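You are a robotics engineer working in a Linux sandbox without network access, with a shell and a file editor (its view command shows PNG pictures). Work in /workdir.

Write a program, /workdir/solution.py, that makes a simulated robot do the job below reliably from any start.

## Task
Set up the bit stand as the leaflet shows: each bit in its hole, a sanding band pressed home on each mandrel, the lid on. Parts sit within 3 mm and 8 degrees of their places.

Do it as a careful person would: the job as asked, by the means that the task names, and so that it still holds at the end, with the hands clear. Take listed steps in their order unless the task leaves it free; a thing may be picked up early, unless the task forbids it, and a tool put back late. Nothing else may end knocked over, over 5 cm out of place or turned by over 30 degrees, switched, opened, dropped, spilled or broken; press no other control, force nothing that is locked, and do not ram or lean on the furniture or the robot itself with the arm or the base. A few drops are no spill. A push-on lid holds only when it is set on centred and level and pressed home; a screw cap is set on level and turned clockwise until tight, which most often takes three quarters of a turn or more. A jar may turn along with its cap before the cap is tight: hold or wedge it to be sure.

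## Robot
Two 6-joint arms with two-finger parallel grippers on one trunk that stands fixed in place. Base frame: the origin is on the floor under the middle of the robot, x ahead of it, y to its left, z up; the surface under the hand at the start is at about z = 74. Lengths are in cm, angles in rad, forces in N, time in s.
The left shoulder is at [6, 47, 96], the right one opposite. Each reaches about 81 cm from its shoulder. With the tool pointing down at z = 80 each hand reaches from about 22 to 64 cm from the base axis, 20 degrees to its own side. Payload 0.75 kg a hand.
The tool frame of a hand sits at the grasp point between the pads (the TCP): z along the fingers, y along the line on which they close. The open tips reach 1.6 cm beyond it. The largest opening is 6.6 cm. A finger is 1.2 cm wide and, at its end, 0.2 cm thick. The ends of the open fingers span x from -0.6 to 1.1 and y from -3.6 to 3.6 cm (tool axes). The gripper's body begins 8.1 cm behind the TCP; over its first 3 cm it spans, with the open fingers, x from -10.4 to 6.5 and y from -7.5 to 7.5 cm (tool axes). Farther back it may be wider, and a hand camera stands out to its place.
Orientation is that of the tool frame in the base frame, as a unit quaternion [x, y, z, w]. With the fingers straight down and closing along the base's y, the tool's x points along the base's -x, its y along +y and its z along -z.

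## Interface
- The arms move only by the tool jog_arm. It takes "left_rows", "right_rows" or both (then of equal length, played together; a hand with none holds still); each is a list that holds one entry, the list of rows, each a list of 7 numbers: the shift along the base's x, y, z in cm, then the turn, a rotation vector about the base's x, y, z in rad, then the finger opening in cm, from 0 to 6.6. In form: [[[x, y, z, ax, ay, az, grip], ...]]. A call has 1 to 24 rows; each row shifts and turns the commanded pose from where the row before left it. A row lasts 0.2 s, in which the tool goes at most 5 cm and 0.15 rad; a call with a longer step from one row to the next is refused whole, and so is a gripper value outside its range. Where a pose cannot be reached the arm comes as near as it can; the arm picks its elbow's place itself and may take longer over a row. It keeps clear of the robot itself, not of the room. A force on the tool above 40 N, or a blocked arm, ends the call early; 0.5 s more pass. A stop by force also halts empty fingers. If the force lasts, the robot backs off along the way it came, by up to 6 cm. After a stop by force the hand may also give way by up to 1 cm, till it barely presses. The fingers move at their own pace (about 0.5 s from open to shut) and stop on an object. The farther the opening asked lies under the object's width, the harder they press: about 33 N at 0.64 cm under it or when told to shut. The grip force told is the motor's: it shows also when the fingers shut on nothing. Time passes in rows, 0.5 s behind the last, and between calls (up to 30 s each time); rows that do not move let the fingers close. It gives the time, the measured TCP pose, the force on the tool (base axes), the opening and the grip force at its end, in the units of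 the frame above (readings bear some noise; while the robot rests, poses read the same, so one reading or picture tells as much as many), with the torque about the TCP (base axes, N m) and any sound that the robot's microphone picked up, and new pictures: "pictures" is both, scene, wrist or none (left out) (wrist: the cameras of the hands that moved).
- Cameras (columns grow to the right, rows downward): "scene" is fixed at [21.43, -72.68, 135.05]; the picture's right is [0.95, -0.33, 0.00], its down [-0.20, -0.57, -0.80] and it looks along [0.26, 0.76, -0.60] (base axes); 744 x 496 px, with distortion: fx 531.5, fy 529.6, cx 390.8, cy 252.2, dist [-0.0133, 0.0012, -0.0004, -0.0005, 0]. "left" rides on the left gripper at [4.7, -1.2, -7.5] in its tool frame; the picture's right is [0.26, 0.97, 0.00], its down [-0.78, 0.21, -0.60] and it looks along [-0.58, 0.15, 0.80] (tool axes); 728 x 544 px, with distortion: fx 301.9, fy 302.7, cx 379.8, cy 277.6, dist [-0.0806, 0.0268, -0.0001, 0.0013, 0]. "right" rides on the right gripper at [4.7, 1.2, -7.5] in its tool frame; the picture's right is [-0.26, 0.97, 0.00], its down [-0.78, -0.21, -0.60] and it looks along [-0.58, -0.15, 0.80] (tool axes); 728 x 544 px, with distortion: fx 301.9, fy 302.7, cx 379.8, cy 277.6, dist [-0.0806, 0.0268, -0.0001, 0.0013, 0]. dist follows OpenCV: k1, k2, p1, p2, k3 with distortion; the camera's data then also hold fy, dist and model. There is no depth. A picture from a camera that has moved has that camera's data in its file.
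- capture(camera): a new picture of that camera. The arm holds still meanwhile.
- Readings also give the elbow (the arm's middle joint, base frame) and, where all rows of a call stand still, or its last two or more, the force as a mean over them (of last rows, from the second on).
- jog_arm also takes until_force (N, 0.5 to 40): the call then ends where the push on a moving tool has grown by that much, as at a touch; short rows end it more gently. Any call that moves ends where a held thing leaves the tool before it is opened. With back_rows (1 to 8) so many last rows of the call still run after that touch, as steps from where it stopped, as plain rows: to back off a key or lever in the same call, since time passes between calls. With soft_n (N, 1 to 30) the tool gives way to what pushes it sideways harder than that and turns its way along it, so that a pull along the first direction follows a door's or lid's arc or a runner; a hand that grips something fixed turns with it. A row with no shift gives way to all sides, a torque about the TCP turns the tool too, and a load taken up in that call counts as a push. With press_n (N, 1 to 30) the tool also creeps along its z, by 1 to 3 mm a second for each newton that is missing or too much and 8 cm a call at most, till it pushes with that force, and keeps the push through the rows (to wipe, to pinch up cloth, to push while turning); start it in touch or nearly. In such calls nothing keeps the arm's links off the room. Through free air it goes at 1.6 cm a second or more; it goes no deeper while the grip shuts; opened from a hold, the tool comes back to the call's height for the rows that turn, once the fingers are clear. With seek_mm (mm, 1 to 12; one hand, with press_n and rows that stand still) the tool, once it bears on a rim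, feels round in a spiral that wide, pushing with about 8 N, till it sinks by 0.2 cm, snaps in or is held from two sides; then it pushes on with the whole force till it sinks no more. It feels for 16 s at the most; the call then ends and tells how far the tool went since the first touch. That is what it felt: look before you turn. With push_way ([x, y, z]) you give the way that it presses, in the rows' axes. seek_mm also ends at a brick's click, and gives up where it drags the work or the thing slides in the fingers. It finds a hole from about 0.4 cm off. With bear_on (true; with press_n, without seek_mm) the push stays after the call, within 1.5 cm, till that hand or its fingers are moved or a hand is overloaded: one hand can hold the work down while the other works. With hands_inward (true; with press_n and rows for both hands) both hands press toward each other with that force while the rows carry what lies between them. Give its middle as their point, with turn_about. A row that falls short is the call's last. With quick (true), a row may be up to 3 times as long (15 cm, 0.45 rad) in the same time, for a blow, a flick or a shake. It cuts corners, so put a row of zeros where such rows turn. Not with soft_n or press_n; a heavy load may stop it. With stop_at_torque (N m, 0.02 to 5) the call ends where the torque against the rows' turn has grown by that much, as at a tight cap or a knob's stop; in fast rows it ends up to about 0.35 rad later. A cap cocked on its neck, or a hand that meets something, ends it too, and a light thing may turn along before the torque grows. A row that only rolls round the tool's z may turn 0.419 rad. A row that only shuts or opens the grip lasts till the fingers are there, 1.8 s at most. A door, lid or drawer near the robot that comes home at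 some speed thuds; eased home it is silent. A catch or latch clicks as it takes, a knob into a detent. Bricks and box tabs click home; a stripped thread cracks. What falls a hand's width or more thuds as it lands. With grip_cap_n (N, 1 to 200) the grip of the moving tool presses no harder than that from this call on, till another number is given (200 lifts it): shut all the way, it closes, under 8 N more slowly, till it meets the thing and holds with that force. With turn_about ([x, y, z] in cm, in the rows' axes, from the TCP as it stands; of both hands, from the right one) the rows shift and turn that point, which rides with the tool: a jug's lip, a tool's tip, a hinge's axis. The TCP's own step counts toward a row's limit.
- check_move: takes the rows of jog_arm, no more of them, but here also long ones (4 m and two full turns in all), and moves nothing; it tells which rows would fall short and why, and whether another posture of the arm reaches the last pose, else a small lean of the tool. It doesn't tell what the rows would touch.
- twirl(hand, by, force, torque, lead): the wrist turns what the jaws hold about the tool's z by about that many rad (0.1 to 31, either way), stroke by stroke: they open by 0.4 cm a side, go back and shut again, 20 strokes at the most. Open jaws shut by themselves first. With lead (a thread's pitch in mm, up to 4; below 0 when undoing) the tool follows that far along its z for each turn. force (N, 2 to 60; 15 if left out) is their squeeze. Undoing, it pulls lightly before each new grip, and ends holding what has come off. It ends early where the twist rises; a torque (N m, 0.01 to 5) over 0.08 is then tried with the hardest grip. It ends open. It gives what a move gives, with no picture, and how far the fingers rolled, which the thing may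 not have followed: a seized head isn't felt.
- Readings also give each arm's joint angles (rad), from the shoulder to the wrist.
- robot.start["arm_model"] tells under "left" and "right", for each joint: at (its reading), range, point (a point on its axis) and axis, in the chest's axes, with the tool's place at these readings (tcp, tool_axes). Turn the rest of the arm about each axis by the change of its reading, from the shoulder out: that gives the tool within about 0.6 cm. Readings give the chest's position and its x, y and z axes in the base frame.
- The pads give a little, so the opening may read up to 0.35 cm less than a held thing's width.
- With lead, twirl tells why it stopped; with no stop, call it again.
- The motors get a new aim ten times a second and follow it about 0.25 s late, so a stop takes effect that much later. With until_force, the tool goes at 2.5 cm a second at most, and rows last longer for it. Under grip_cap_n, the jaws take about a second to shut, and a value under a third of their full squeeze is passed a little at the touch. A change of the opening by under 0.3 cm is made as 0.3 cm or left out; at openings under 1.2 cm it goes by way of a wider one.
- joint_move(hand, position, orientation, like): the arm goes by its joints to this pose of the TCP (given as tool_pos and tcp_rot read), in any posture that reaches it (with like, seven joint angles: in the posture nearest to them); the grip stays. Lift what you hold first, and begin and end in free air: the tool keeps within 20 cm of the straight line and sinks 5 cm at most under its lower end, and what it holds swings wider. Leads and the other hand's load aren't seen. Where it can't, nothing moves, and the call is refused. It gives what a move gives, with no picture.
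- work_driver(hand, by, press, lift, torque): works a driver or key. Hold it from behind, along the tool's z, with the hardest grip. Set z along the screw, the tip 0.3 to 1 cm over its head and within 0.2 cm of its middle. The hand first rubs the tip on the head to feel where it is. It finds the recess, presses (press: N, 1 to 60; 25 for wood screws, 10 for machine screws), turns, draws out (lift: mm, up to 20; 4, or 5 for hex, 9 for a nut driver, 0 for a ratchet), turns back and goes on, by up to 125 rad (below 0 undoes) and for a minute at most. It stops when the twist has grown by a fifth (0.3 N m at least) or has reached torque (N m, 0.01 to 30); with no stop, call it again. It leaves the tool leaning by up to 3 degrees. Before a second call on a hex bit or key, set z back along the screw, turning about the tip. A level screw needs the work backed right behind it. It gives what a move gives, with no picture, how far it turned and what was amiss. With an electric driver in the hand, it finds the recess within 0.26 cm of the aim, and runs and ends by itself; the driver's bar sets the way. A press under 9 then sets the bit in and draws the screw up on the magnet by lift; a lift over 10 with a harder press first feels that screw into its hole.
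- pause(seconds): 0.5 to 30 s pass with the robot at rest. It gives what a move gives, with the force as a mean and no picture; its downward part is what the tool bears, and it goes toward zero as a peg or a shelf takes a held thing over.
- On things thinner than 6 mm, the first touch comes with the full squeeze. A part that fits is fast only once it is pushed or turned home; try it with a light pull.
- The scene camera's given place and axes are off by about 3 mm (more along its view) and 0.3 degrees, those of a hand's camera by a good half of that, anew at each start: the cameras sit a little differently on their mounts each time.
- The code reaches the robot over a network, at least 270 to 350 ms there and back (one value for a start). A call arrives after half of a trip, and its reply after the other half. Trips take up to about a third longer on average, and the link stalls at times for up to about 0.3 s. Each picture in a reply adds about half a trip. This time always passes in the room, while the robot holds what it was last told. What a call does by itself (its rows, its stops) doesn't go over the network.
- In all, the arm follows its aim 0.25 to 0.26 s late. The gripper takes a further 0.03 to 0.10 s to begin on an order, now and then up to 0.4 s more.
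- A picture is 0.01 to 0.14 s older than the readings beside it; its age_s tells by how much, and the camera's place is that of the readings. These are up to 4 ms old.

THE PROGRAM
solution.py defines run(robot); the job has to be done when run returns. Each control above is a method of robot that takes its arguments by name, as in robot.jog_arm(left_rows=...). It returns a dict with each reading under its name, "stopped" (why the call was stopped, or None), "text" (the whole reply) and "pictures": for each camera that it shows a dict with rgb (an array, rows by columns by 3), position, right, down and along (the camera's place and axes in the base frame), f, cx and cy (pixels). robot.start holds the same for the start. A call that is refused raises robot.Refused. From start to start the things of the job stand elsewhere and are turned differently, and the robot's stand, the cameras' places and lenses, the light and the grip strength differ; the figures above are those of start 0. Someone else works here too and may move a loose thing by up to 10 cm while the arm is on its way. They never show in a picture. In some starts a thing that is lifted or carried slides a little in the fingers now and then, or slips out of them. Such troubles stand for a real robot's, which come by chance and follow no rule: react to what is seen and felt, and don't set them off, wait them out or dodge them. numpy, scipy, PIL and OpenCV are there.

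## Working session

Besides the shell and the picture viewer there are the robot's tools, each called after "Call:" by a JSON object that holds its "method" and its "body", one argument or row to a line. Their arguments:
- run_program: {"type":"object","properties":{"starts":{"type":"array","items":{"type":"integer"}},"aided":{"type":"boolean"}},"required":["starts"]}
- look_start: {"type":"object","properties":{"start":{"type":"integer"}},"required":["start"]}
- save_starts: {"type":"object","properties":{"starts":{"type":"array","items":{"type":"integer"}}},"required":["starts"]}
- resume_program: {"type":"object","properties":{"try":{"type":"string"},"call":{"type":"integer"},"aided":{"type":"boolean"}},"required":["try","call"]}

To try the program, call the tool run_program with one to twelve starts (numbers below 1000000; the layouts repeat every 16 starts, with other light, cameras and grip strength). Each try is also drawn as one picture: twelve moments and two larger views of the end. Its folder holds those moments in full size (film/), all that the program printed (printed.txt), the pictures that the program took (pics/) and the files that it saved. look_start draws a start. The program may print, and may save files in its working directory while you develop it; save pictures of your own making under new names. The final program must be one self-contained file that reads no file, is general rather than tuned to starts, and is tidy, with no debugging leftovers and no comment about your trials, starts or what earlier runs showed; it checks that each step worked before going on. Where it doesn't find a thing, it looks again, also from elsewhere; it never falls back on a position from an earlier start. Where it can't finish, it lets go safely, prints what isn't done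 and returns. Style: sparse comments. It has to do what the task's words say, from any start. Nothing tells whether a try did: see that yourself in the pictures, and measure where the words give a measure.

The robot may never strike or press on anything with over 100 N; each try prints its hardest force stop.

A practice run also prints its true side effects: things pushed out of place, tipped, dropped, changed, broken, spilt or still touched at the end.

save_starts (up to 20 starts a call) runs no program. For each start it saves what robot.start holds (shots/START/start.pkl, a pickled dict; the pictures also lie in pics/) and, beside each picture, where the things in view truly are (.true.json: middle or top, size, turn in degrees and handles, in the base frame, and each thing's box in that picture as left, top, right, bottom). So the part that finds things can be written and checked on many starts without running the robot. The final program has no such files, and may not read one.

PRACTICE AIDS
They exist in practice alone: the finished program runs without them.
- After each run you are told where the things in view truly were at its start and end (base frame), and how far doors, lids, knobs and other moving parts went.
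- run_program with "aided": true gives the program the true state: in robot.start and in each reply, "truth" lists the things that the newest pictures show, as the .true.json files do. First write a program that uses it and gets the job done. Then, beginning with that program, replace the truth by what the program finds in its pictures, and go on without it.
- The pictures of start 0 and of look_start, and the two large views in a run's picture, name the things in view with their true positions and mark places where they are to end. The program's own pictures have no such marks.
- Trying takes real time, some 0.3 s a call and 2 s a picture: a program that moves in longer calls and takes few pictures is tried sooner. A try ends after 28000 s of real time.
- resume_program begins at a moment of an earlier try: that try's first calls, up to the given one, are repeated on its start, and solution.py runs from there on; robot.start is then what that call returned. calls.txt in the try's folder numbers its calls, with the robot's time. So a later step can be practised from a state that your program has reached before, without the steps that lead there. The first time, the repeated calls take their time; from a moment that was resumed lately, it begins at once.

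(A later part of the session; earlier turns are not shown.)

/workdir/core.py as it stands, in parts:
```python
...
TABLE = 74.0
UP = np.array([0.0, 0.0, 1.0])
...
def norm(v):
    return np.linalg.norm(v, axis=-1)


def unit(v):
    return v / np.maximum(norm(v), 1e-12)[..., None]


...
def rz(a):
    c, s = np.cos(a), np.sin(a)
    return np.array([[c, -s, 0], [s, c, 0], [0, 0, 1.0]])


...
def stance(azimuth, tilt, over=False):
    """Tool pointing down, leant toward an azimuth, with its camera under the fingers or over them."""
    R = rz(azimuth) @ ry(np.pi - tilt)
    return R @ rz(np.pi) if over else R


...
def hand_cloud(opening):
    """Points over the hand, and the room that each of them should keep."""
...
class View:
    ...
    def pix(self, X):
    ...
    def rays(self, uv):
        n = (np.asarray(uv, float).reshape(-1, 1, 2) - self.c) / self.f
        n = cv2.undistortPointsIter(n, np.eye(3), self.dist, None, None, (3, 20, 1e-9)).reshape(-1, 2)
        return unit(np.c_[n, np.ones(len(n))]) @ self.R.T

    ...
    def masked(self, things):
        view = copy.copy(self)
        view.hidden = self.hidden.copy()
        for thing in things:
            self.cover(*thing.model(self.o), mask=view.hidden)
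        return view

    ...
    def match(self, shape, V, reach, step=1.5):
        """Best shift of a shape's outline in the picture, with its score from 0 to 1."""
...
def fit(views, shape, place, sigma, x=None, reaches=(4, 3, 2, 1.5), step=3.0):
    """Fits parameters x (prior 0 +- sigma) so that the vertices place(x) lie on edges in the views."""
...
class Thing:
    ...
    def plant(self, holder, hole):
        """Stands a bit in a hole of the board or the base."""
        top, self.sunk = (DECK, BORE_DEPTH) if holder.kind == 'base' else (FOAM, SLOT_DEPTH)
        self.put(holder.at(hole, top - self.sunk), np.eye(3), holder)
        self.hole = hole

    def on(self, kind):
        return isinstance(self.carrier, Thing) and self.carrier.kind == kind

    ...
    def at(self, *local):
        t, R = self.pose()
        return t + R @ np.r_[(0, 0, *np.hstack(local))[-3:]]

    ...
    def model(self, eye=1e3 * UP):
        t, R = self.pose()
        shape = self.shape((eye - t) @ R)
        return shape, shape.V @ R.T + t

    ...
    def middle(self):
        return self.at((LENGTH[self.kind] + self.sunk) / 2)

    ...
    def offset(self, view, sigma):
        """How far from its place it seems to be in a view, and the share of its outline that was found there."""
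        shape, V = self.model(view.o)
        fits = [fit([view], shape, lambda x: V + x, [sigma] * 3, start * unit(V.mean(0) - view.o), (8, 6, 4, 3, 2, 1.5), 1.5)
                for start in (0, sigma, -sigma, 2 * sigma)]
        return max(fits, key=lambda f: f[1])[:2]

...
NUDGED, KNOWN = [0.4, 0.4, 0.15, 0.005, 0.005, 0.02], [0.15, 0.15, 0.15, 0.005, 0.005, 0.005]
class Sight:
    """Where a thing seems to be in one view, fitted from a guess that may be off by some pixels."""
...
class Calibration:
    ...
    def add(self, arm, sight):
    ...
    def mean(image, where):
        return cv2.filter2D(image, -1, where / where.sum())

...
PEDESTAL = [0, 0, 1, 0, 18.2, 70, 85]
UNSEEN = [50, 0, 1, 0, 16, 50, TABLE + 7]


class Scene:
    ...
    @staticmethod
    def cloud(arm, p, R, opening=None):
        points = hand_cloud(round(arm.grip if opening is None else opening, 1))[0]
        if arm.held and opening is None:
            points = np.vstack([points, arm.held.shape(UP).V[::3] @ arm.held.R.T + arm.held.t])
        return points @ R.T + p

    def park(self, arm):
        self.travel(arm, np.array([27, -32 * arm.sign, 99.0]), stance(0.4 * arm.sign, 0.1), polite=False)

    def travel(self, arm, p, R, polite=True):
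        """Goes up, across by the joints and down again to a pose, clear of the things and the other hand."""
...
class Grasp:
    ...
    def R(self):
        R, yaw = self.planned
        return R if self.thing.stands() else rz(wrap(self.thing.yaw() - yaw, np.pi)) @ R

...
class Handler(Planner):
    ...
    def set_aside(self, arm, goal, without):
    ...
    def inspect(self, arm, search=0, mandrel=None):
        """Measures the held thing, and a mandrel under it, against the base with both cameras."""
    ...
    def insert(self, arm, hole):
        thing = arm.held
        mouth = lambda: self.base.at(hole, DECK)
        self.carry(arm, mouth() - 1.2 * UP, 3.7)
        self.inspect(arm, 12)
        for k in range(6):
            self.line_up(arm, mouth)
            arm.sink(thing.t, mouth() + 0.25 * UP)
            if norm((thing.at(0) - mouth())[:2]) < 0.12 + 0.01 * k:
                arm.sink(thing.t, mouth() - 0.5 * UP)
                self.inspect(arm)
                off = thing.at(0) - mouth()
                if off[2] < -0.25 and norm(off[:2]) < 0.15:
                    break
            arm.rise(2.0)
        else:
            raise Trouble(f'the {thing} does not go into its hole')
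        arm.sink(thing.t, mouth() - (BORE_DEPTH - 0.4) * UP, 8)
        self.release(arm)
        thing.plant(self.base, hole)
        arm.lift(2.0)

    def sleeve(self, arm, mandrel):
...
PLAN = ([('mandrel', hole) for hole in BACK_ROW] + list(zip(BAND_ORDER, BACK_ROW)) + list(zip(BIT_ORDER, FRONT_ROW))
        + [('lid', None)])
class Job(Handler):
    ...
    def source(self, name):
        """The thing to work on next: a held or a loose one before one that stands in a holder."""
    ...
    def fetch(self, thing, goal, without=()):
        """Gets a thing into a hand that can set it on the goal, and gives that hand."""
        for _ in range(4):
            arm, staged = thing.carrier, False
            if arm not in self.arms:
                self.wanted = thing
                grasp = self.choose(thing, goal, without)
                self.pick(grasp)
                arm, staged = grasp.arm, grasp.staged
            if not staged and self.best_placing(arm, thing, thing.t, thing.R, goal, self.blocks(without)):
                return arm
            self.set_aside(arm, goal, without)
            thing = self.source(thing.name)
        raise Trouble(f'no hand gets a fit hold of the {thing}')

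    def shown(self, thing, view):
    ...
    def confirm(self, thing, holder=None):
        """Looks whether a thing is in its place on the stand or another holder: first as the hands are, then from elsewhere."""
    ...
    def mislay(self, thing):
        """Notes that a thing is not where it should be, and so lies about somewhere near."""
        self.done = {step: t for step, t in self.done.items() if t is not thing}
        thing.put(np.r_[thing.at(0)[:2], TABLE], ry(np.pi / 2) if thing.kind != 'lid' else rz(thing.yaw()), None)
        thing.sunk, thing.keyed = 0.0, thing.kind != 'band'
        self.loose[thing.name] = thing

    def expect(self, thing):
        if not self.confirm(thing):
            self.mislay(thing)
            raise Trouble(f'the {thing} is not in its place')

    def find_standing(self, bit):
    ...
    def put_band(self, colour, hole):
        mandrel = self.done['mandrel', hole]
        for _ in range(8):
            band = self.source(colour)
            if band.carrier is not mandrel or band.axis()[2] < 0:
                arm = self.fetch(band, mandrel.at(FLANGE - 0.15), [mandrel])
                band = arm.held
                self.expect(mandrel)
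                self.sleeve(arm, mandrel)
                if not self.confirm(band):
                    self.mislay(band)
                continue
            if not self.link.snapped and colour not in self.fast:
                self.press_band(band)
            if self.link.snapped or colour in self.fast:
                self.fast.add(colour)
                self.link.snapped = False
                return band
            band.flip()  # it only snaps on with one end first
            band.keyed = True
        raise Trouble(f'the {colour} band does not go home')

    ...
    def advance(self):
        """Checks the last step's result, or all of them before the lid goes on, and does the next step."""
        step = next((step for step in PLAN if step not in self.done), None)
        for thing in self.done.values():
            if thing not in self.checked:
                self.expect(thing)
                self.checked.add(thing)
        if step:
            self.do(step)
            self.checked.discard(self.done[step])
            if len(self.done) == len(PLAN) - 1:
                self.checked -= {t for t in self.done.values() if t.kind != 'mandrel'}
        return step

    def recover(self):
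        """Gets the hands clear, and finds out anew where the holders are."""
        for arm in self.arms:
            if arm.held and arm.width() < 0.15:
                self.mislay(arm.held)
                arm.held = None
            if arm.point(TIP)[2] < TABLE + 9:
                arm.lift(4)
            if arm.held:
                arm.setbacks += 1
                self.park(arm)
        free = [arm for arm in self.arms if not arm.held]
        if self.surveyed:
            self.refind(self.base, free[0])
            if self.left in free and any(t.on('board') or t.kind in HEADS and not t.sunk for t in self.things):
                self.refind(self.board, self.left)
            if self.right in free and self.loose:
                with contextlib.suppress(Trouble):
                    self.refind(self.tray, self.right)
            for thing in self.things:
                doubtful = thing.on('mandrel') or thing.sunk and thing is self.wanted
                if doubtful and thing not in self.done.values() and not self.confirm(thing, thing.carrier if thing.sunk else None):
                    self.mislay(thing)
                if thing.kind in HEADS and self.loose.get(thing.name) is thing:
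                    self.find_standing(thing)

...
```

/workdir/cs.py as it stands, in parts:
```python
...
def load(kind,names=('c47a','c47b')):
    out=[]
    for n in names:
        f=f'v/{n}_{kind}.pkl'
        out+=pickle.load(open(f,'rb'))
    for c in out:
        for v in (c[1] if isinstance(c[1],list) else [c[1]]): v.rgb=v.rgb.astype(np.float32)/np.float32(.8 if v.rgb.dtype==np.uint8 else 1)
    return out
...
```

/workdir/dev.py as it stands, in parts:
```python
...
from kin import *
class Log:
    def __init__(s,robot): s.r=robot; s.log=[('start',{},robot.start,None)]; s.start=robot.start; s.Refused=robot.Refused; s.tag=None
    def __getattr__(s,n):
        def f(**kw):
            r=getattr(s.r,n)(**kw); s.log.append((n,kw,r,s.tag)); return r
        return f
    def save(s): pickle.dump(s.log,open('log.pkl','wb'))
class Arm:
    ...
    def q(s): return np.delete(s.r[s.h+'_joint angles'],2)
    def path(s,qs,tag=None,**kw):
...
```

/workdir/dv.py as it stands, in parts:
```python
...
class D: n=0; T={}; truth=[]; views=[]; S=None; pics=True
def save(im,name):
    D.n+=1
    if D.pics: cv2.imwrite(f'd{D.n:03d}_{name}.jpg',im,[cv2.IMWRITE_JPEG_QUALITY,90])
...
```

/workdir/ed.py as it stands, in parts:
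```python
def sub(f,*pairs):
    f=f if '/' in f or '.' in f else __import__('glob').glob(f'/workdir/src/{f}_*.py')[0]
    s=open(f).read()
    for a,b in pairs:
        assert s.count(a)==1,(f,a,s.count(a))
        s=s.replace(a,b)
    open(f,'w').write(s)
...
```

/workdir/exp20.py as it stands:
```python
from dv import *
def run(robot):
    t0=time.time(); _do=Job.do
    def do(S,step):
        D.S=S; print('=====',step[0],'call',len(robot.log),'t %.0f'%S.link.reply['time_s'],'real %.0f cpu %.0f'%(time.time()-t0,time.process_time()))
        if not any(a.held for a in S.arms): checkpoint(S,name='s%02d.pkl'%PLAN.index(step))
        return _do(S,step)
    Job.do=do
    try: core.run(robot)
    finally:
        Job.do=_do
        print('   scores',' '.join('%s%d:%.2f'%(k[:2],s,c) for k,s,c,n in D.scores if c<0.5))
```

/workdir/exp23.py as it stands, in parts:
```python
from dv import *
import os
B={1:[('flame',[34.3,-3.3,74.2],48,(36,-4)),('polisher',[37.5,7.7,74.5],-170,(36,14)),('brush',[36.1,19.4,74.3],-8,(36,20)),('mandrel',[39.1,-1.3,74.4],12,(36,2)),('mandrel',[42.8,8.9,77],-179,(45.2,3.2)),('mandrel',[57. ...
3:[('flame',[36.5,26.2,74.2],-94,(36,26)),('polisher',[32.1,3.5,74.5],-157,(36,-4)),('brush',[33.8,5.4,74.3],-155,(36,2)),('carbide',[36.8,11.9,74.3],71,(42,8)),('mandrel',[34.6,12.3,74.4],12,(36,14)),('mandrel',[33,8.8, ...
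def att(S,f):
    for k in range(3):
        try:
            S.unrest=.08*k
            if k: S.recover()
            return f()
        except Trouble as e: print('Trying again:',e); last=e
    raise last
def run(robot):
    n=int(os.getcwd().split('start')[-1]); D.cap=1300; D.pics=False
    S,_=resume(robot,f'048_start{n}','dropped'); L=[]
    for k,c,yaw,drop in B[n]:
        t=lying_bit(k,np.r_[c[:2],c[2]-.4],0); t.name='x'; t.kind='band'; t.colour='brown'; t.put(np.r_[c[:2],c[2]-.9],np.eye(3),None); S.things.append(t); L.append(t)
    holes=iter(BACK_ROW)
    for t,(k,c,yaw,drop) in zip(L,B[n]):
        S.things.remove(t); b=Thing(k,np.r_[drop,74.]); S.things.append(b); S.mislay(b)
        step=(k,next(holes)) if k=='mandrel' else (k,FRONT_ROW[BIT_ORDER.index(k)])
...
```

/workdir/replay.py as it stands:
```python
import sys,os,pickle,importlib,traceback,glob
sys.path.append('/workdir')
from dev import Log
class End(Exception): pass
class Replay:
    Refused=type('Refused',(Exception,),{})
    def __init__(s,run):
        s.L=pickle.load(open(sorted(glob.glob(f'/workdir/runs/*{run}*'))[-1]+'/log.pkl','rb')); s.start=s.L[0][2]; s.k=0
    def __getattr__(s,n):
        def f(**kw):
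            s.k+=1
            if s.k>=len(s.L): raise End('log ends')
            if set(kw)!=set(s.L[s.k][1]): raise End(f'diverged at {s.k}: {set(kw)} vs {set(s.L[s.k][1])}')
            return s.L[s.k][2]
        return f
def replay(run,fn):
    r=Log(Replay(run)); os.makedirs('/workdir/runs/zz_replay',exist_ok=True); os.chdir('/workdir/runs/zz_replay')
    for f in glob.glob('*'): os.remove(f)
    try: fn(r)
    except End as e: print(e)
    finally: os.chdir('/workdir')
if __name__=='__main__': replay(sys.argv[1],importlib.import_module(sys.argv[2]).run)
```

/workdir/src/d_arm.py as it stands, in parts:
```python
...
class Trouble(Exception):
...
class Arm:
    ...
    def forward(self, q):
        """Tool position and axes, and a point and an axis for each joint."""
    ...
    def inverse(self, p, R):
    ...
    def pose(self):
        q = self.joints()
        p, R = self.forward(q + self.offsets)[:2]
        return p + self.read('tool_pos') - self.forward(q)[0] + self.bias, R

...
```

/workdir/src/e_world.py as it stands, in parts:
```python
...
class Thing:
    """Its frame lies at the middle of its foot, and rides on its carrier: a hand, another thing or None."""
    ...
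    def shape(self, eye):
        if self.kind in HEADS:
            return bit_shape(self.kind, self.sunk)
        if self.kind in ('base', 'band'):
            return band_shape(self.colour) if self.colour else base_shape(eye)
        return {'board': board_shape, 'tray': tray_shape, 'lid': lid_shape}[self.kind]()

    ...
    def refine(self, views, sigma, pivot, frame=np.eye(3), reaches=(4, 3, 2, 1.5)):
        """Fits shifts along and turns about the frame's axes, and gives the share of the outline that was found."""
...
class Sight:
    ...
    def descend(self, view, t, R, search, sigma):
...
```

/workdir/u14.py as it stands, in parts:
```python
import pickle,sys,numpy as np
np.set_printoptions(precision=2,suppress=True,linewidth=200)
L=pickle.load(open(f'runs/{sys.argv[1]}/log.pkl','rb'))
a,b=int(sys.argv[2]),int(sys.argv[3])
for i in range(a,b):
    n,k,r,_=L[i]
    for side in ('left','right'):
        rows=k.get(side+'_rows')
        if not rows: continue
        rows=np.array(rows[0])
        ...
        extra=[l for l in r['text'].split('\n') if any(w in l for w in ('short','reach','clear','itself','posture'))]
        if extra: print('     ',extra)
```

```bash
cd /workdir && python u14.py 054_start37 1471 1481 | cut -c1-190; python u14.py 054_start34 1476 1486 | cut -c1-190; grep -n "chose\|=====" runs/054_start37/out.txt | awk '{print}' | grep -E "call 1[34][0-9][0-9]" | cut -c1-130;  grep -n "chose\|=====" runs/054_start34/out.txt | grep -E "call 1[34][0-9][0-9]" | cut -c1-130
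```

```text
1471 r 2 [0.16 0.12 0.5 ] [0. 0. 0.] | [48.43, -10.87, 76.62] [ 0.94  1.1   0.92 -0.74  1.35  1.91] [0.0, -0.6, -3.5] 0.74  
1472 r 2 [0.12 0.08 0.5 ] [0. 0. 0.] | [48.49, -10.77, 76.98] [ 0.94  1.09  0.91 -0.74  1.36  1.9 ] [0.4, 0.5, -5.0] 0.74  
1473 r 2 [0.08 0.02 0.5 ] [0. 0. 0.] | [48.62, -10.59, 77.5] [ 0.94  1.09  0.9  -0.74  1.37  1.89] [-0.2, 0.1, -3.6] 0.74  
1474 r 2 [ 0.   -0.09  0.76] [0. 0. 0.] | [48.8, -10.35, 78.59] [ 0.94  1.07  0.9  -0.74  1.38  1.89] [9.0, 9.8, -4.4] 0.74  
1475 l 18 [ 19.06 -19.89  -7.25] [-0.13 -0.37  0.26] | [46.63, 12.39, 91.25] [ 0.82  0.45  1.51 -0.42  0.86  0.89] [-0.3, -2.0, 2.3] 1.58  
1476 l 1 [0. 0. 0.] [0. 0. 0.] | [46.62, 12.4, 91.21] [ 0.82  0.45  1.51 -0.42  0.86  0.89] [0.4, -1.1, 2.4] 1.58 PIC 
1477 l 18 [-19.06  19.89   7.25] [ 0.13  0.37 -0.26] | [27.73, 32.06, 98.95] [ 0.66 -0.35  2.17 -0.08  1.23  0.24] [-0.2, -0.5, 1.9] 1.58  
1478 r 24 [3.49 9.4  4.78] [ 1.45  0.64 -0.97] | [52.51, -0.83, 83.41] [0.66 0.85 1.2  0.9  0.55 1.85] [7.2, 5.6, -2.6] 0.74  
1479 r 2 [ 0.   0.  -2.5] [0. 0. 0.] | [52.76, -0.66, 82.7] [0.66 0.87 1.21 0.97 0.52 1.77] [1.5, 1.1, 2.1] 0.74  
1480 l 21 [ 20.08 -23.3  -11.35] [-0.18 -0.66  0.17] | [47.59, 8.76, 87.34] [ 0.92  0.55  1.61 -0.99  0.61  1.48] [0.4, -1.6, 3.0] 1.58  
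1476 l 2 [ 0.12 -0.02  0.5 ] [0. 0. 0.] | [41.03, 18.18, 76.5] [ 0.88  1.01  1.11 -0.46  1.6   2.47] [1.4, -2.7, -3.7] 0.71  
1477 l 2 [0.07 0.   0.5 ] [0. 0. 0.] | [41.06, 18.2, 76.95] [ 0.88  1.    1.1  -0.46  1.61  2.46] [-0.2, 0.4, -3.9] 0.71  
1478 l 2 [ 0.06 -0.01  0.79] [0. 0. 0.] | [41.2, 18.13, 77.78] [ 0.88  0.98  1.1  -0.46  1.62  2.46] [0.9, -1.4, -3.8] 0.71  
1479 r 24 [25.95 33.33 -9.58] [ 0.65 -0.32  1.05] | [53.01, 0.45, 88.42] [ 0.64  0.97  0.74  0.61  1.03 -1.09] [0.5, 1.1, 2.3] 1.82  
1480 r 2 [ 0.    0.   -2.32] [0. 0. 0.] | [53.09, 0.49, 86.17] [ 0.64  1.    0.76  0.63  0.99 -1.12] [1.6, -0.2, 2.3] 1.82  
1481 r 1 [0. 0. 0.] [0. 0. 0.] | [53.08, 0.49, 86.14] [ 0.64  1.    0.76  0.63  0.99 -1.12] [-0.5, 1.9, 2.0] 1.82 PIC 
1482 r 24 [-25.95 -33.33  13.15] [-0.65  0.32 -1.05] | [27.08, -32.67, 99.67] [ 0.65 -0.37  2.16 -0.07  1.28  0.27] [2.8, 0.8, 1.8] 1.82  
1483 r 1 [ 0.    0.   -1.25] [0. 0. 0.] | [27.08, -32.68, 98.67] [ 0.65 -0.37  2.19 -0.07  1.24  0.27] [-0.5, 0.0, 2.0] 1.82  
1484 l 24 [ 7.57 -3.39  4.01] [ 0.4   0.67 -1.87] | [49.09, 14.78, 81.74] [ 0.88  0.83  1.25 -0.76  1.19  0.55] [6.1, -8.5, -3.3] 0.71  
1485 l 24 [ 2.19 -7.96  2.14] [ 1.3   0.13 -2.13] | [51.47, 6.74, 83.64] [ 0.9   0.74  1.42 -1.08  0.62 -1.67] [4.9, -7.5, -3.4] 0.71  
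340:===== blue call 1422 t 2054 real 904 cpu 33
343:   chose blue band right direct tilt 0.72 open 1.9 at [ 49.45 -11.33  74.41] call 1425
375:   chose pink band left staged tilt 0.76 open 2.0 at [54.11  6.83 79.  ] call 1370
392:   chose pink band left direct tilt 0.72 open 1.9 at [40.89 20.03 74.41] call 1430
```

```bash
cd /workdir && cat ed.py build.py && python - <<'E'
from ed import sub
sub('g',("""    def cloud(arm, p, R, opening=None):
        points = hand_cloud(round(arm.grip if opening is None else opening, 1))[0]
        if arm.held and opening is None:
            points = np.vstack([points, arm.held.shape(UP).V[::3] @ arm.held.R.T + arm.held.t])
        return points @ R.T + p

    def park(self, arm):
        self.travel(arm, np.array([27, -32 * arm.sign, 99.0]), stance(0.4 * arm.sign, 0.1), polite=False)
""","""    def cloud(arm, p, R):
        \"\"\"Points over the hand, what it holds, the forearm and the space that the forearm rises through.\"\"\"
        points = hand_cloud(round(arm.grip, 1))[0]
        if arm.held:
            points = np.vstack([points, arm.held.shape(UP).V[::3] @ arm.held.R.T + arm.held.t])
        elbow, wrist = arm.forward(arm.inverse(p, R))[2][2:4]
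        return np.vstack([points @ R.T + p] + [wrist + share * (elbow - wrist) + SLEEVE for share in np.arange(0.15, 0.9, 0.1)])

    def park(self, arm, polite=False):
        self.travel(arm, np.array([27, -32 * arm.sign, 99.0]), stance(0.4 * arm.sign, 0.1), polite)
"""),("UNSEEN = [50, 0, 1, 0, 16, 50, TABLE + 7]\n","UNSEEN = [50, 0, 1, 0, 16, 50, TABLE + 7]\nSLEEVE = np.vstack([4 * np.eye(3), -4 * np.eye(3), 9 * UP])\n"))
sub('i',("""                self.wanted = thing
""","""                self.wanted = thing
                self.checked.discard(thing.carrier)
"""),("""            self.set_aside(arm, goal, without)
            thing = self.source(thing.name)
""","""            self.set_aside(arm, goal, without)
            self.verify()
            thing = self.source(thing.name)
"""),("""                self.expect(mandrel)
""",""),("""    def expect(self, thing):
        if not self.confirm(thing):
            self.mislay(thing)
            raise Trouble(f'the {thing} is not in its place')
""","""    def verify(self):
        \"\"\"Looks at all that has been set in place, or touched there, since it was last seen.\"\"\"
        for thing in self.done.values():
            if thing not in self.checked and not self.confirm(thing):
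                self.mislay(thing)
                raise Trouble(f'the {thing} is not in its place')
            self.checked.add(thing)
"""),("""        step = next((step for step in PLAN if step not in self.done), None)
        for thing in self.done.values():
            if thing not in self.checked:
                self.expect(thing)
                self.checked.add(thing)
""","""        self.verify()
        step = next((step for step in PLAN if step not in self.done), None)
"""),("""                arm.setbacks += 1
                self.park(arm)
""","""                arm.setbacks += 1
                self.park(arm, True)
"""))
sub('h',("if off[2] < -0.25 and norm(off[:2]) < 0.15:","if off[2] < -0.25 and norm(off[:2]) < -0.6 * off[2]:"))
E
grep -n "cloud(\|expect(" src/*.py
```

```text
def sub(f,*pairs):
    f=f if '/' in f or '.' in f else __import__('glob').glob(f'/workdir/src/{f}_*.py')[0]
    s=open(f).read()
    for a,b in pairs:
        assert s.count(a)==1,(f,a,s.count(a))
        s=s.replace(a,b)
    open(f,'w').write(s)
def between(f,a,b,new):
    f=f if '/' in f or '.' in f else __import__('glob').glob(f'/workdir/src/{f}_*.py')[0]
    s=open(f).read(); i=s.index(a); j=s.index(b,i) if b else len(s)
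    open(f,'w').write(s[:i]+new+s[j:])
import glob,sys
files=sorted(glob.glob('/workdir/src/[a-z]_*.py'))
open('/workdir/core.py','w').write(''.join(open(f).read() for f in files).rstrip()+'\n')
src/b_shapes.py:121:def hand_cloud(opening):
src/g_scene.py:50:        points, need = hand_cloud(round(opening, 1))
src/g_scene.py:59:    def cloud(arm, p, R):
src/g_scene.py:61:        points = hand_cloud(round(arm.grip, 1))[0]
src/g_scene.py:79:        theirs = cKDTree(self.cloud(other, *other.pose()))
src/g_scene.py:80:        berth = min(3.0, theirs.query(self.cloud(arm, *arm.pose()))[0].min() - 1.0) if other.held else 4.5
src/g_scene.py:83:            points = self.cloud(arm, *arm.forward(q + arm.offsets)[:2])
src/g_scene.py:177:            if theirs is None or (theirs.query(self.cloud(arm, p, R))[0].min() > 3.5
src/h_handling.py:329:        avoid = np.vstack([self.cloud(arm, p + h * UP, R) for h in (-3, 0, 3)])
```

```bash
cd /workdir && python - <<'E'
from ed import sub
sub('i',("""                self.checked.discard(thing.carrier)
""",""),("""            self.verify()
            thing = self.source(thing.name)
""","""            thing = self.source(thing.name)
"""),("""                band = arm.held
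                self.sleeve(arm, mandrel)
""","""                band = arm.held
                if arm.setbacks:
                    self.expect(mandrel)
                self.sleeve(arm, mandrel)
"""),("""    def verify(self):
        \"\"\"Looks at all that has been set in place, or touched there, since it was last seen.\"\"\"
        for thing in self.done.values():
            if thing not in self.checked and not self.confirm(thing):
                self.mislay(thing)
                raise Trouble(f'the {thing} is not in its place')
            self.checked.add(thing)
""","""    def expect(self, thing):
        if not self.confirm(thing):
            self.mislay(thing)
            raise Trouble(f'the {thing} is not in its place')
"""),("""        self.verify()
        step = next((step for step in PLAN if step not in self.done), None)
""","""        step = next((step for step in PLAN if step not in self.done), None)
        for thing in self.done.values():
            if thing not in self.checked:
                self.expect(thing)
                self.checked.add(thing)
"""))
sub('h',("""            if mandrel.refine(views, [0.01, 0.01, 0.005, 0.015, 0.015, 0], 0.8, reaches=(3, 2, 1.5, 1.5)) < 0.5:
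""","""            mandrel.score = mandrel.refine(views, [0.01, 0.01, 0.005, 0.015, 0.015, 0], 0.8, reaches=(3, 2, 1.5, 1.5))
            if mandrel.score < 0.5:
"""),("""        self.inspect(arm, 12, mandrel)
""","""        self.inspect(arm, 12, mandrel)
        if mandrel.score < 0.4 and not arm.setbacks:
            raise Trouble(f'no mandrel is to be seen under the {band}')
"""))
E
grep -h -A1 "refine .* band" runs/05[24]*/out.txt | grep "refine mandrel" | awk '{print $3}' | sort -n | awk '{a[NR]=$1} END {print NR, a[1],a[2],a[3],a[4],a[5],a[int(NR*0.05)],a[int(NR*0.1)],a[int(NR/2)]}'; grep -n "NEAR" src/f_find.py | head -3
```

```text
341 0.31 0.39 0.41 0.42 0.44 0.59 0.64 0.77
3:NEAR, FAR, SIDE = 27.0, 66.0, 52.0
5:GRID = np.stack(np.meshgrid(np.arange(NEAR - 6, FAR + 10, CELL), np.arange(-SIDE, SIDE, CELL), indexing='ij'), -1)
19:    return view.sample(uv), seen & (GRID[..., 0] > NEAR) & (GRID[..., 0] < FAR + 2)
```

```bash
cd /workdir && cat > u19.py <<'E'
import sys,pickle,copy,io,contextlib,os
from replay import *
import dv
from dv import *
D.pics=False
run=sys.argv[1]; rec=[]
_reg=Scene.register
def reg(S,view,thing,search=0,learn=False):
    if thing.kind=='board' and search and S.surveyed:
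        v=copy.copy(view); v.arm=None; v.rgb=v.rgb.astype('float16'); vars(v).pop('tints',None)
        th=Thing(thing.kind,*thing.pose(),None)
        rec.append((len(S.link.robot.log)-1,v,th,search,[(t.kind,t.hole) for t in S.things if t.on('board') and t.sunk],S.wanted and S.wanted.hole))
    return _reg(S,view,thing,search,learn)
Scene.register=reg
with contextlib.redirect_stdout(io.StringIO()):
    r=Log(Replay(run)); os.makedirs('/workdir/runs/zz_'+run,exist_ok=True); os.chdir('/workdir/runs/zz_'+run)
    try: core.run(r)
    except End as e: print(e,file=sys.stderr)
os.system('rm -r /workdir/runs/zz_'+run)
pickle.dump(rec,open(f'/workdir/v/boards_{run}.pkl','wb')); print(run,len(rec))
E
(python u19.py 054_start34; python u19.py 054_start37; python u19.py 054_start38) & (python u19.py 054_start39; python u19.py 054_start47); wait
```

```text
054_start39 8
054_start34 8
054_start47 8
054_start37 10
054_start38 10
```

```bash
cd /workdir && python build.py && cat > u20.py <<'E'
import pickle,sys,cv2,numpy as np,glob,copy,time
import core
from core import *
np.set_printoptions(precision=2,suppress=True,linewidth=200)
rng=np.random.default_rng(0)
def things(board,bits):
    out=[]
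    for k,h in bits:
        t=Thing(k,UP); t.plant(board,h); out.append(t)
    return out
res=[]
for f in sorted(glob.glob('v/boards_*.pkl')):
    for c,v,th,search,bits,want in pickle.load(open(f,'rb')):
        v.rgb=v.rgb.astype('float32'); row=[]
        for k in range(int(sys.argv[1])):
            b=Thing('board',th.t+(k>0)*rng.normal(0,[.25,.25,.1]),rz((k>0)*rng.normal(0,.02))@th.R)
            s=Sight(v.masked(things(b,bits)),b,search,NUDGED)
            T=[t for t in things(Thing('board',s.t,s.R),bits) if t.hole==want] or things(Thing('board',s.t,s.R),bits)[:1]
            t=T[0]; t.R=np.eye(3)
            sh,sc=v.match(*t.model(v.o),30); mm=norm(sh)*norm(t.middle()-v.o)/30.2
            x,so=t.offset(v,0.1)
            left=v.match(t.model(v.o)[0],t.model(v.o)[1]+x,30)[0]; left=norm(left)*norm(t.middle()-v.o)/30.2
            row.append((s.score,mm,so,left))
        row=np.array(row); res.append(row)
        if row[:,1].max()>2.5 or row[:,3].max()>1.5: print(f[-6:-4],c,t.kind,'score',row[:,0],'mm',row[:,1].round(1),'so',row[:,2],'left',row[:,3].round(1))
res=np.vstack(res); print(len(res),'bad reg',(res[:,1]>2.5).sum(),'bad offset',(res[:,3]>1.5).sum(),'median',np.median(res,0),'min so',np.sort(res[:,2])[:8])
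E
time python u20.py 5
```

```text
34 255 mandrel score [0.94 0.93 0.77 0.95 0.94] mm [0.7 0.7 1.4 0.7 0.7] so [0.78 0.78 0.68 0.79 0.77] left [0.  0.  2.2 0.  0. ]
34 330 mandrel score [0.69 0.71 0.66 0.68 0.71] mm [2.8 2.8 1.4 1.4 2.7] so [0.67 0.66 0.68 0.66 0.67] left [0.  0.  0.  0.  0.7]
34 2300 brush score [0.74 0.74 0.74 0.74 0.74] mm [3.2 3.2 3.2 3.2 3.2] so [0.79 0.78 0.77 0.78 0.77] left [0. 0. 0. 0. 0.]
37 186 mandrel score [0.6  0.61 0.61 0.76 0.6 ] mm [3.7 3.7 3.7 1.  3.9] so [0.78 0.77 0.78 0.78 0.78] left [0.7 0.7 0.7 0.7 0.7]
37 371 mandrel score [0.85 0.63 0.84 0.81 0.82] mm [0.  4.8 0.  0.  0. ] so [0.82 0.42 0.82 0.82 0.84] left [0.  3.7 0.  0.  0. ]
37 2010 carbide score [0.67 0.72 0.66 0.73 0.74] mm [5.3 1.6 5.3 1.6 1.6] so [0.32 0.79 0.31 0.81 0.81] left [5.5 1.  5.5 1.  1. ]
38 1739 carbide score [0.66 0.72 0.71 0.68 0.71] mm [4.3 0.  1.6 4.3 1.6] so [0.44 0.67 0.69 0.46 0.69] left [3.2 0.7 1.  3.2 1. ]
39 365 mandrel score [0.69 0.62 0.69 0.67 0.63] mm [2.1 1.3 2.7 2.1 2.1] so [0.76 0.7  0.76 0.73 0.7 ] left [0.7 0.7 0.7 0.7 0.7]
220 bad reg 18 bad offset 6 median [0.81 1.   0.76 0.7 ] min so [0.31 0.32 0.42 0.44 0.46 0.62 0.62 0.63]
real	0m19.551s
user	0m19.606s
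sys	0m0.136s
```

```bash
cd /workdir && python - <<'E'
from ed import sub
sub('e',("""        for shift in [(0.8, 0, 0), (-0.8, 0, 0), (0, 0.8, 0), (0, -0.8, 0)] if search else ():
            if 0.15 < self.score < 0.6:
                self.descend(view, self.t + self.R @ shift, self.R, 0, sigma)
""","""        for length, enough in ((0.8, 0.6), (0.4, 0.8)) if search else ():  # the edge of a shadow may have caught the fit
            for way in np.arange(4) * np.pi / 2:
                if 0.15 < self.score < enough:
                    self.descend(view, self.t + length * self.R @ rz(way)[:, 0], self.R, 0, sigma)
        if search and self.score < 0.8:
            self.descend(view, t, R, 0, sigma)
"""),("""        fits = [fit([view], shape, lambda x: V + x, [sigma] * 3, start * unit(V.mean(0) - view.o), (8, 6, 4, 3, 2, 1.5), 1.5)
                for start in (0, sigma, -sigma, 2 * sigma)]
        return max(fits, key=lambda f: f[1])[:2]
""","""        middle = V.mean(0)
        starts = [depth * unit(middle - view.o) for depth in (0, sigma, -sigma, 2 * sigma)]
        if self.sunk:
            starts.append(view.o - middle + norm(middle - view.o) * view.rays(view.pix(middle) + view.match(shape, V, 27)[0])[0])
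        fits = [fit([view], shape, lambda x: V + x, [sigma] * 3, start, (8, 6, 4, 3, 2, 1.5), 1.5) for start in starts]
        return max(fits, key=lambda f: f[1])[:2]
"""))
E
python build.py; time python u20.py 5
```

```text
34 255 mandrel score [0.94 0.93 0.77 0.95 0.94] mm [0.7 0.7 1.4 0.7 0.7] so [0.78 0.78 0.68 0.79 0.78] left [0.  0.  2.2 0.  0. ]
34 330 mandrel score [0.69 0.71 0.66 0.68 0.71] mm [2.8 2.8 1.4 1.4 2.7] so [0.67 0.66 0.68 0.66 0.69] left [0.  0.  0.  0.  0.7]
34 2300 brush score [0.76 0.76 0.74 0.76 0.76] mm [1.7 1.7 3.2 1.7 1.7] so [0.79 0.79 0.79 0.79 0.79] left [0. 0. 0. 0. 0.]
39 365 mandrel score [0.74 0.62 0.69 0.67 0.63] mm [0.7 1.3 2.7 2.1 2.1] so [0.8  0.7  0.78 0.73 0.7 ] left [0.  0.7 0.7 0.7 0.7]
220 bad reg 5 bad offset 1 median [0.81 0.97 0.77 0.7 ] min so [0.62 0.62 0.63 0.63 0.63 0.63 0.64 0.64]
real	0m33.340s
user	0m33.407s
sys	0m0.116s
```

```bash
cd /workdir && mkdir -p old && cp cores/core053.py old/core.py && cp core.py core_new.py && cat > u21.py <<'E'
import sys; sys.path.insert(0,'/workdir/old')
import pickle,copy,io,contextlib,os
from replay import *
import dv, core_new
from dv import *
D.pics=False
run=sys.argv[1]; rec=[]
_si=Sight.__init__
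def si(s,view,thing,search,sigma):
    _si(s,view,thing,search,sigma)
    if search and thing.kind!='board':
        n=core_new.Sight(view,thing,search,sigma); P=np.array([[5,1.7,2.6],[-5,-1.7,2.6]])
        d=norm((P@n.R.T+n.t)-(P@s.R.T+s.t)).max()*10; rec.append(d)
        if d>1: print(run,thing.kind,search,sigma[0],'%.2f %.2f'%(s.score,n.score),'n',int(s.count),'d %.1f'%d,'from guess %.1f %.1f'%tuple(norm(x.t-thing.at(0))*10 for x in (s,n)),'tilt %.0f %.0f'%tuple(norm(x.R[:2,2])*1e3 for x in (s,n)),file=sys.stderr)
Sight.__init__=si
with contextlib.redirect_stdout(io.StringIO()):
    r=Log(Replay(run)); os.makedirs('/workdir/runs/zz_'+run,exist_ok=True); os.chdir('/workdir/runs/zz_'+run)
    try: core.run(r)
    except End as e: print(e,file=sys.stderr)
os.system('rm -r /workdir/runs/zz_'+run)
print(run,len(rec),np.percentile(rec,[50,90,99]))
E
python u21.py 054_start34 & python u21.py 054_start39; wait
```

```text
054_start39 105 [0.   0.24 8.4 ]
054_start34 90 [0.   0.15 2.31]054_start39 base 24 1 0.43 0.45 n 163 d 13.8 from guess 5.4 10.2 tilt 273 251
054_start39 base 24 1 0.42 0.43 n 157 d 8.4 from guess 15.0 22.1 tilt 281 295
054_start39 base 24 1 0.45 0.47 n 207 d 8.4 from guess 15.5 22.4 tilt 238 216
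054_start39 base 24 1 0.46 0.46 n 196 d 1.2 from guess 32.4 33.2 tilt 193 192
054_start34 tray 24 1 0.66 0.92 n 101 d 13.0 from guess 21.5 29.9 tilt 27 14
054_start39 tray 24 1 0.40 0.42 n 59 d 4.6 from guess 27.5 24.2 tilt 85 112
054_start39 tray 24 1 0.58 0.59 n 60 d 1.0 from guess 39.0 40.0 tilt 44 44
```

```bash
cd /workdir && python - <<'E'
from ed import sub
sub('dev.py',("""class Log:
    def __init__(s,robot): s.r=robot; s.log=[('start',{},robot.start,None)]; s.start=robot.start; s.Refused=robot.Refused; s.tag=None
    def __getattr__(s,n):
        def f(**kw):
            r=getattr(s.r,n)(**kw); s.log.append((n,kw,r,s.tag)); return r
        return f
""","""import os
class Pics:
    def __init__(s,pics):
        s.path=os.path.abspath('pics.bin'); s.names=list(pics)
        with open(s.path,'ab') as f: s.at=f.tell(); pickle.dump(pics,f)
    def __contains__(s,k): return k in s.names
    def __getitem__(s,k):
        with open(s.path,'rb') as f: f.seek(s.at); return pickle.load(f)[k]
class Log:
    def __init__(s,robot): s.r=robot; s.log=[('start',{},robot.start,None)]; s.start=robot.start; s.Refused=robot.Refused; s.tag=None
    def __getattr__(s,n):
        def f(**kw):
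            r=getattr(s.r,n)(**kw); q=dict(r)
            if isinstance(q.get('pictures'),dict) and q['pictures'] and not hasattr(s.r,'L'): q['pictures']=Pics(q['pictures'])
            s.log.append((n,kw,q,s.tag))
            if len(s.log)%300==0 and type(s.r).__name__!='Replay': s.save()
            return r
        return f
"""))
sub('dev.py',("not hasattr(s.r,'L')","type(s.r).__name__!='Replay'"))
sub('exp20.py',("'real %.0f cpu %.0f'%(time.time()-t0,time.process_time()))","'real %.0f cpu %.0f rss %d'%(time.time()-t0,time.process_time(),__import__('resource').getrusage(0).ru_maxrss//1024))"))
E
cp core.py cores/core055.py; rm -rf runs/04[0-9]_*/log.pkl; python - <<'E'
import sys; sys.path.append('/workdir')
import replay, exp20, io, contextlib
b=io.StringIO()
import dv; dv.D.pics=False; dv.D.cap=700
with contextlib.redirect_stdout(b):
    try: replay.replay('054_start34',exp20.run)
    except SystemError: pass
print('\n'.join(l for l in b.getvalue().split('\n') if not l.startswith('   '))[-1500:])
E
```

```text
===== mandrel call 85 t 291 real 6 cpu 7 rss 580
===== mandrel call 163 t 392 real 8 cpu 8 rss 580
diverged at 206: {'left_rows'} vs {'left_rows', 'pictures', 'right_rows'}
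```

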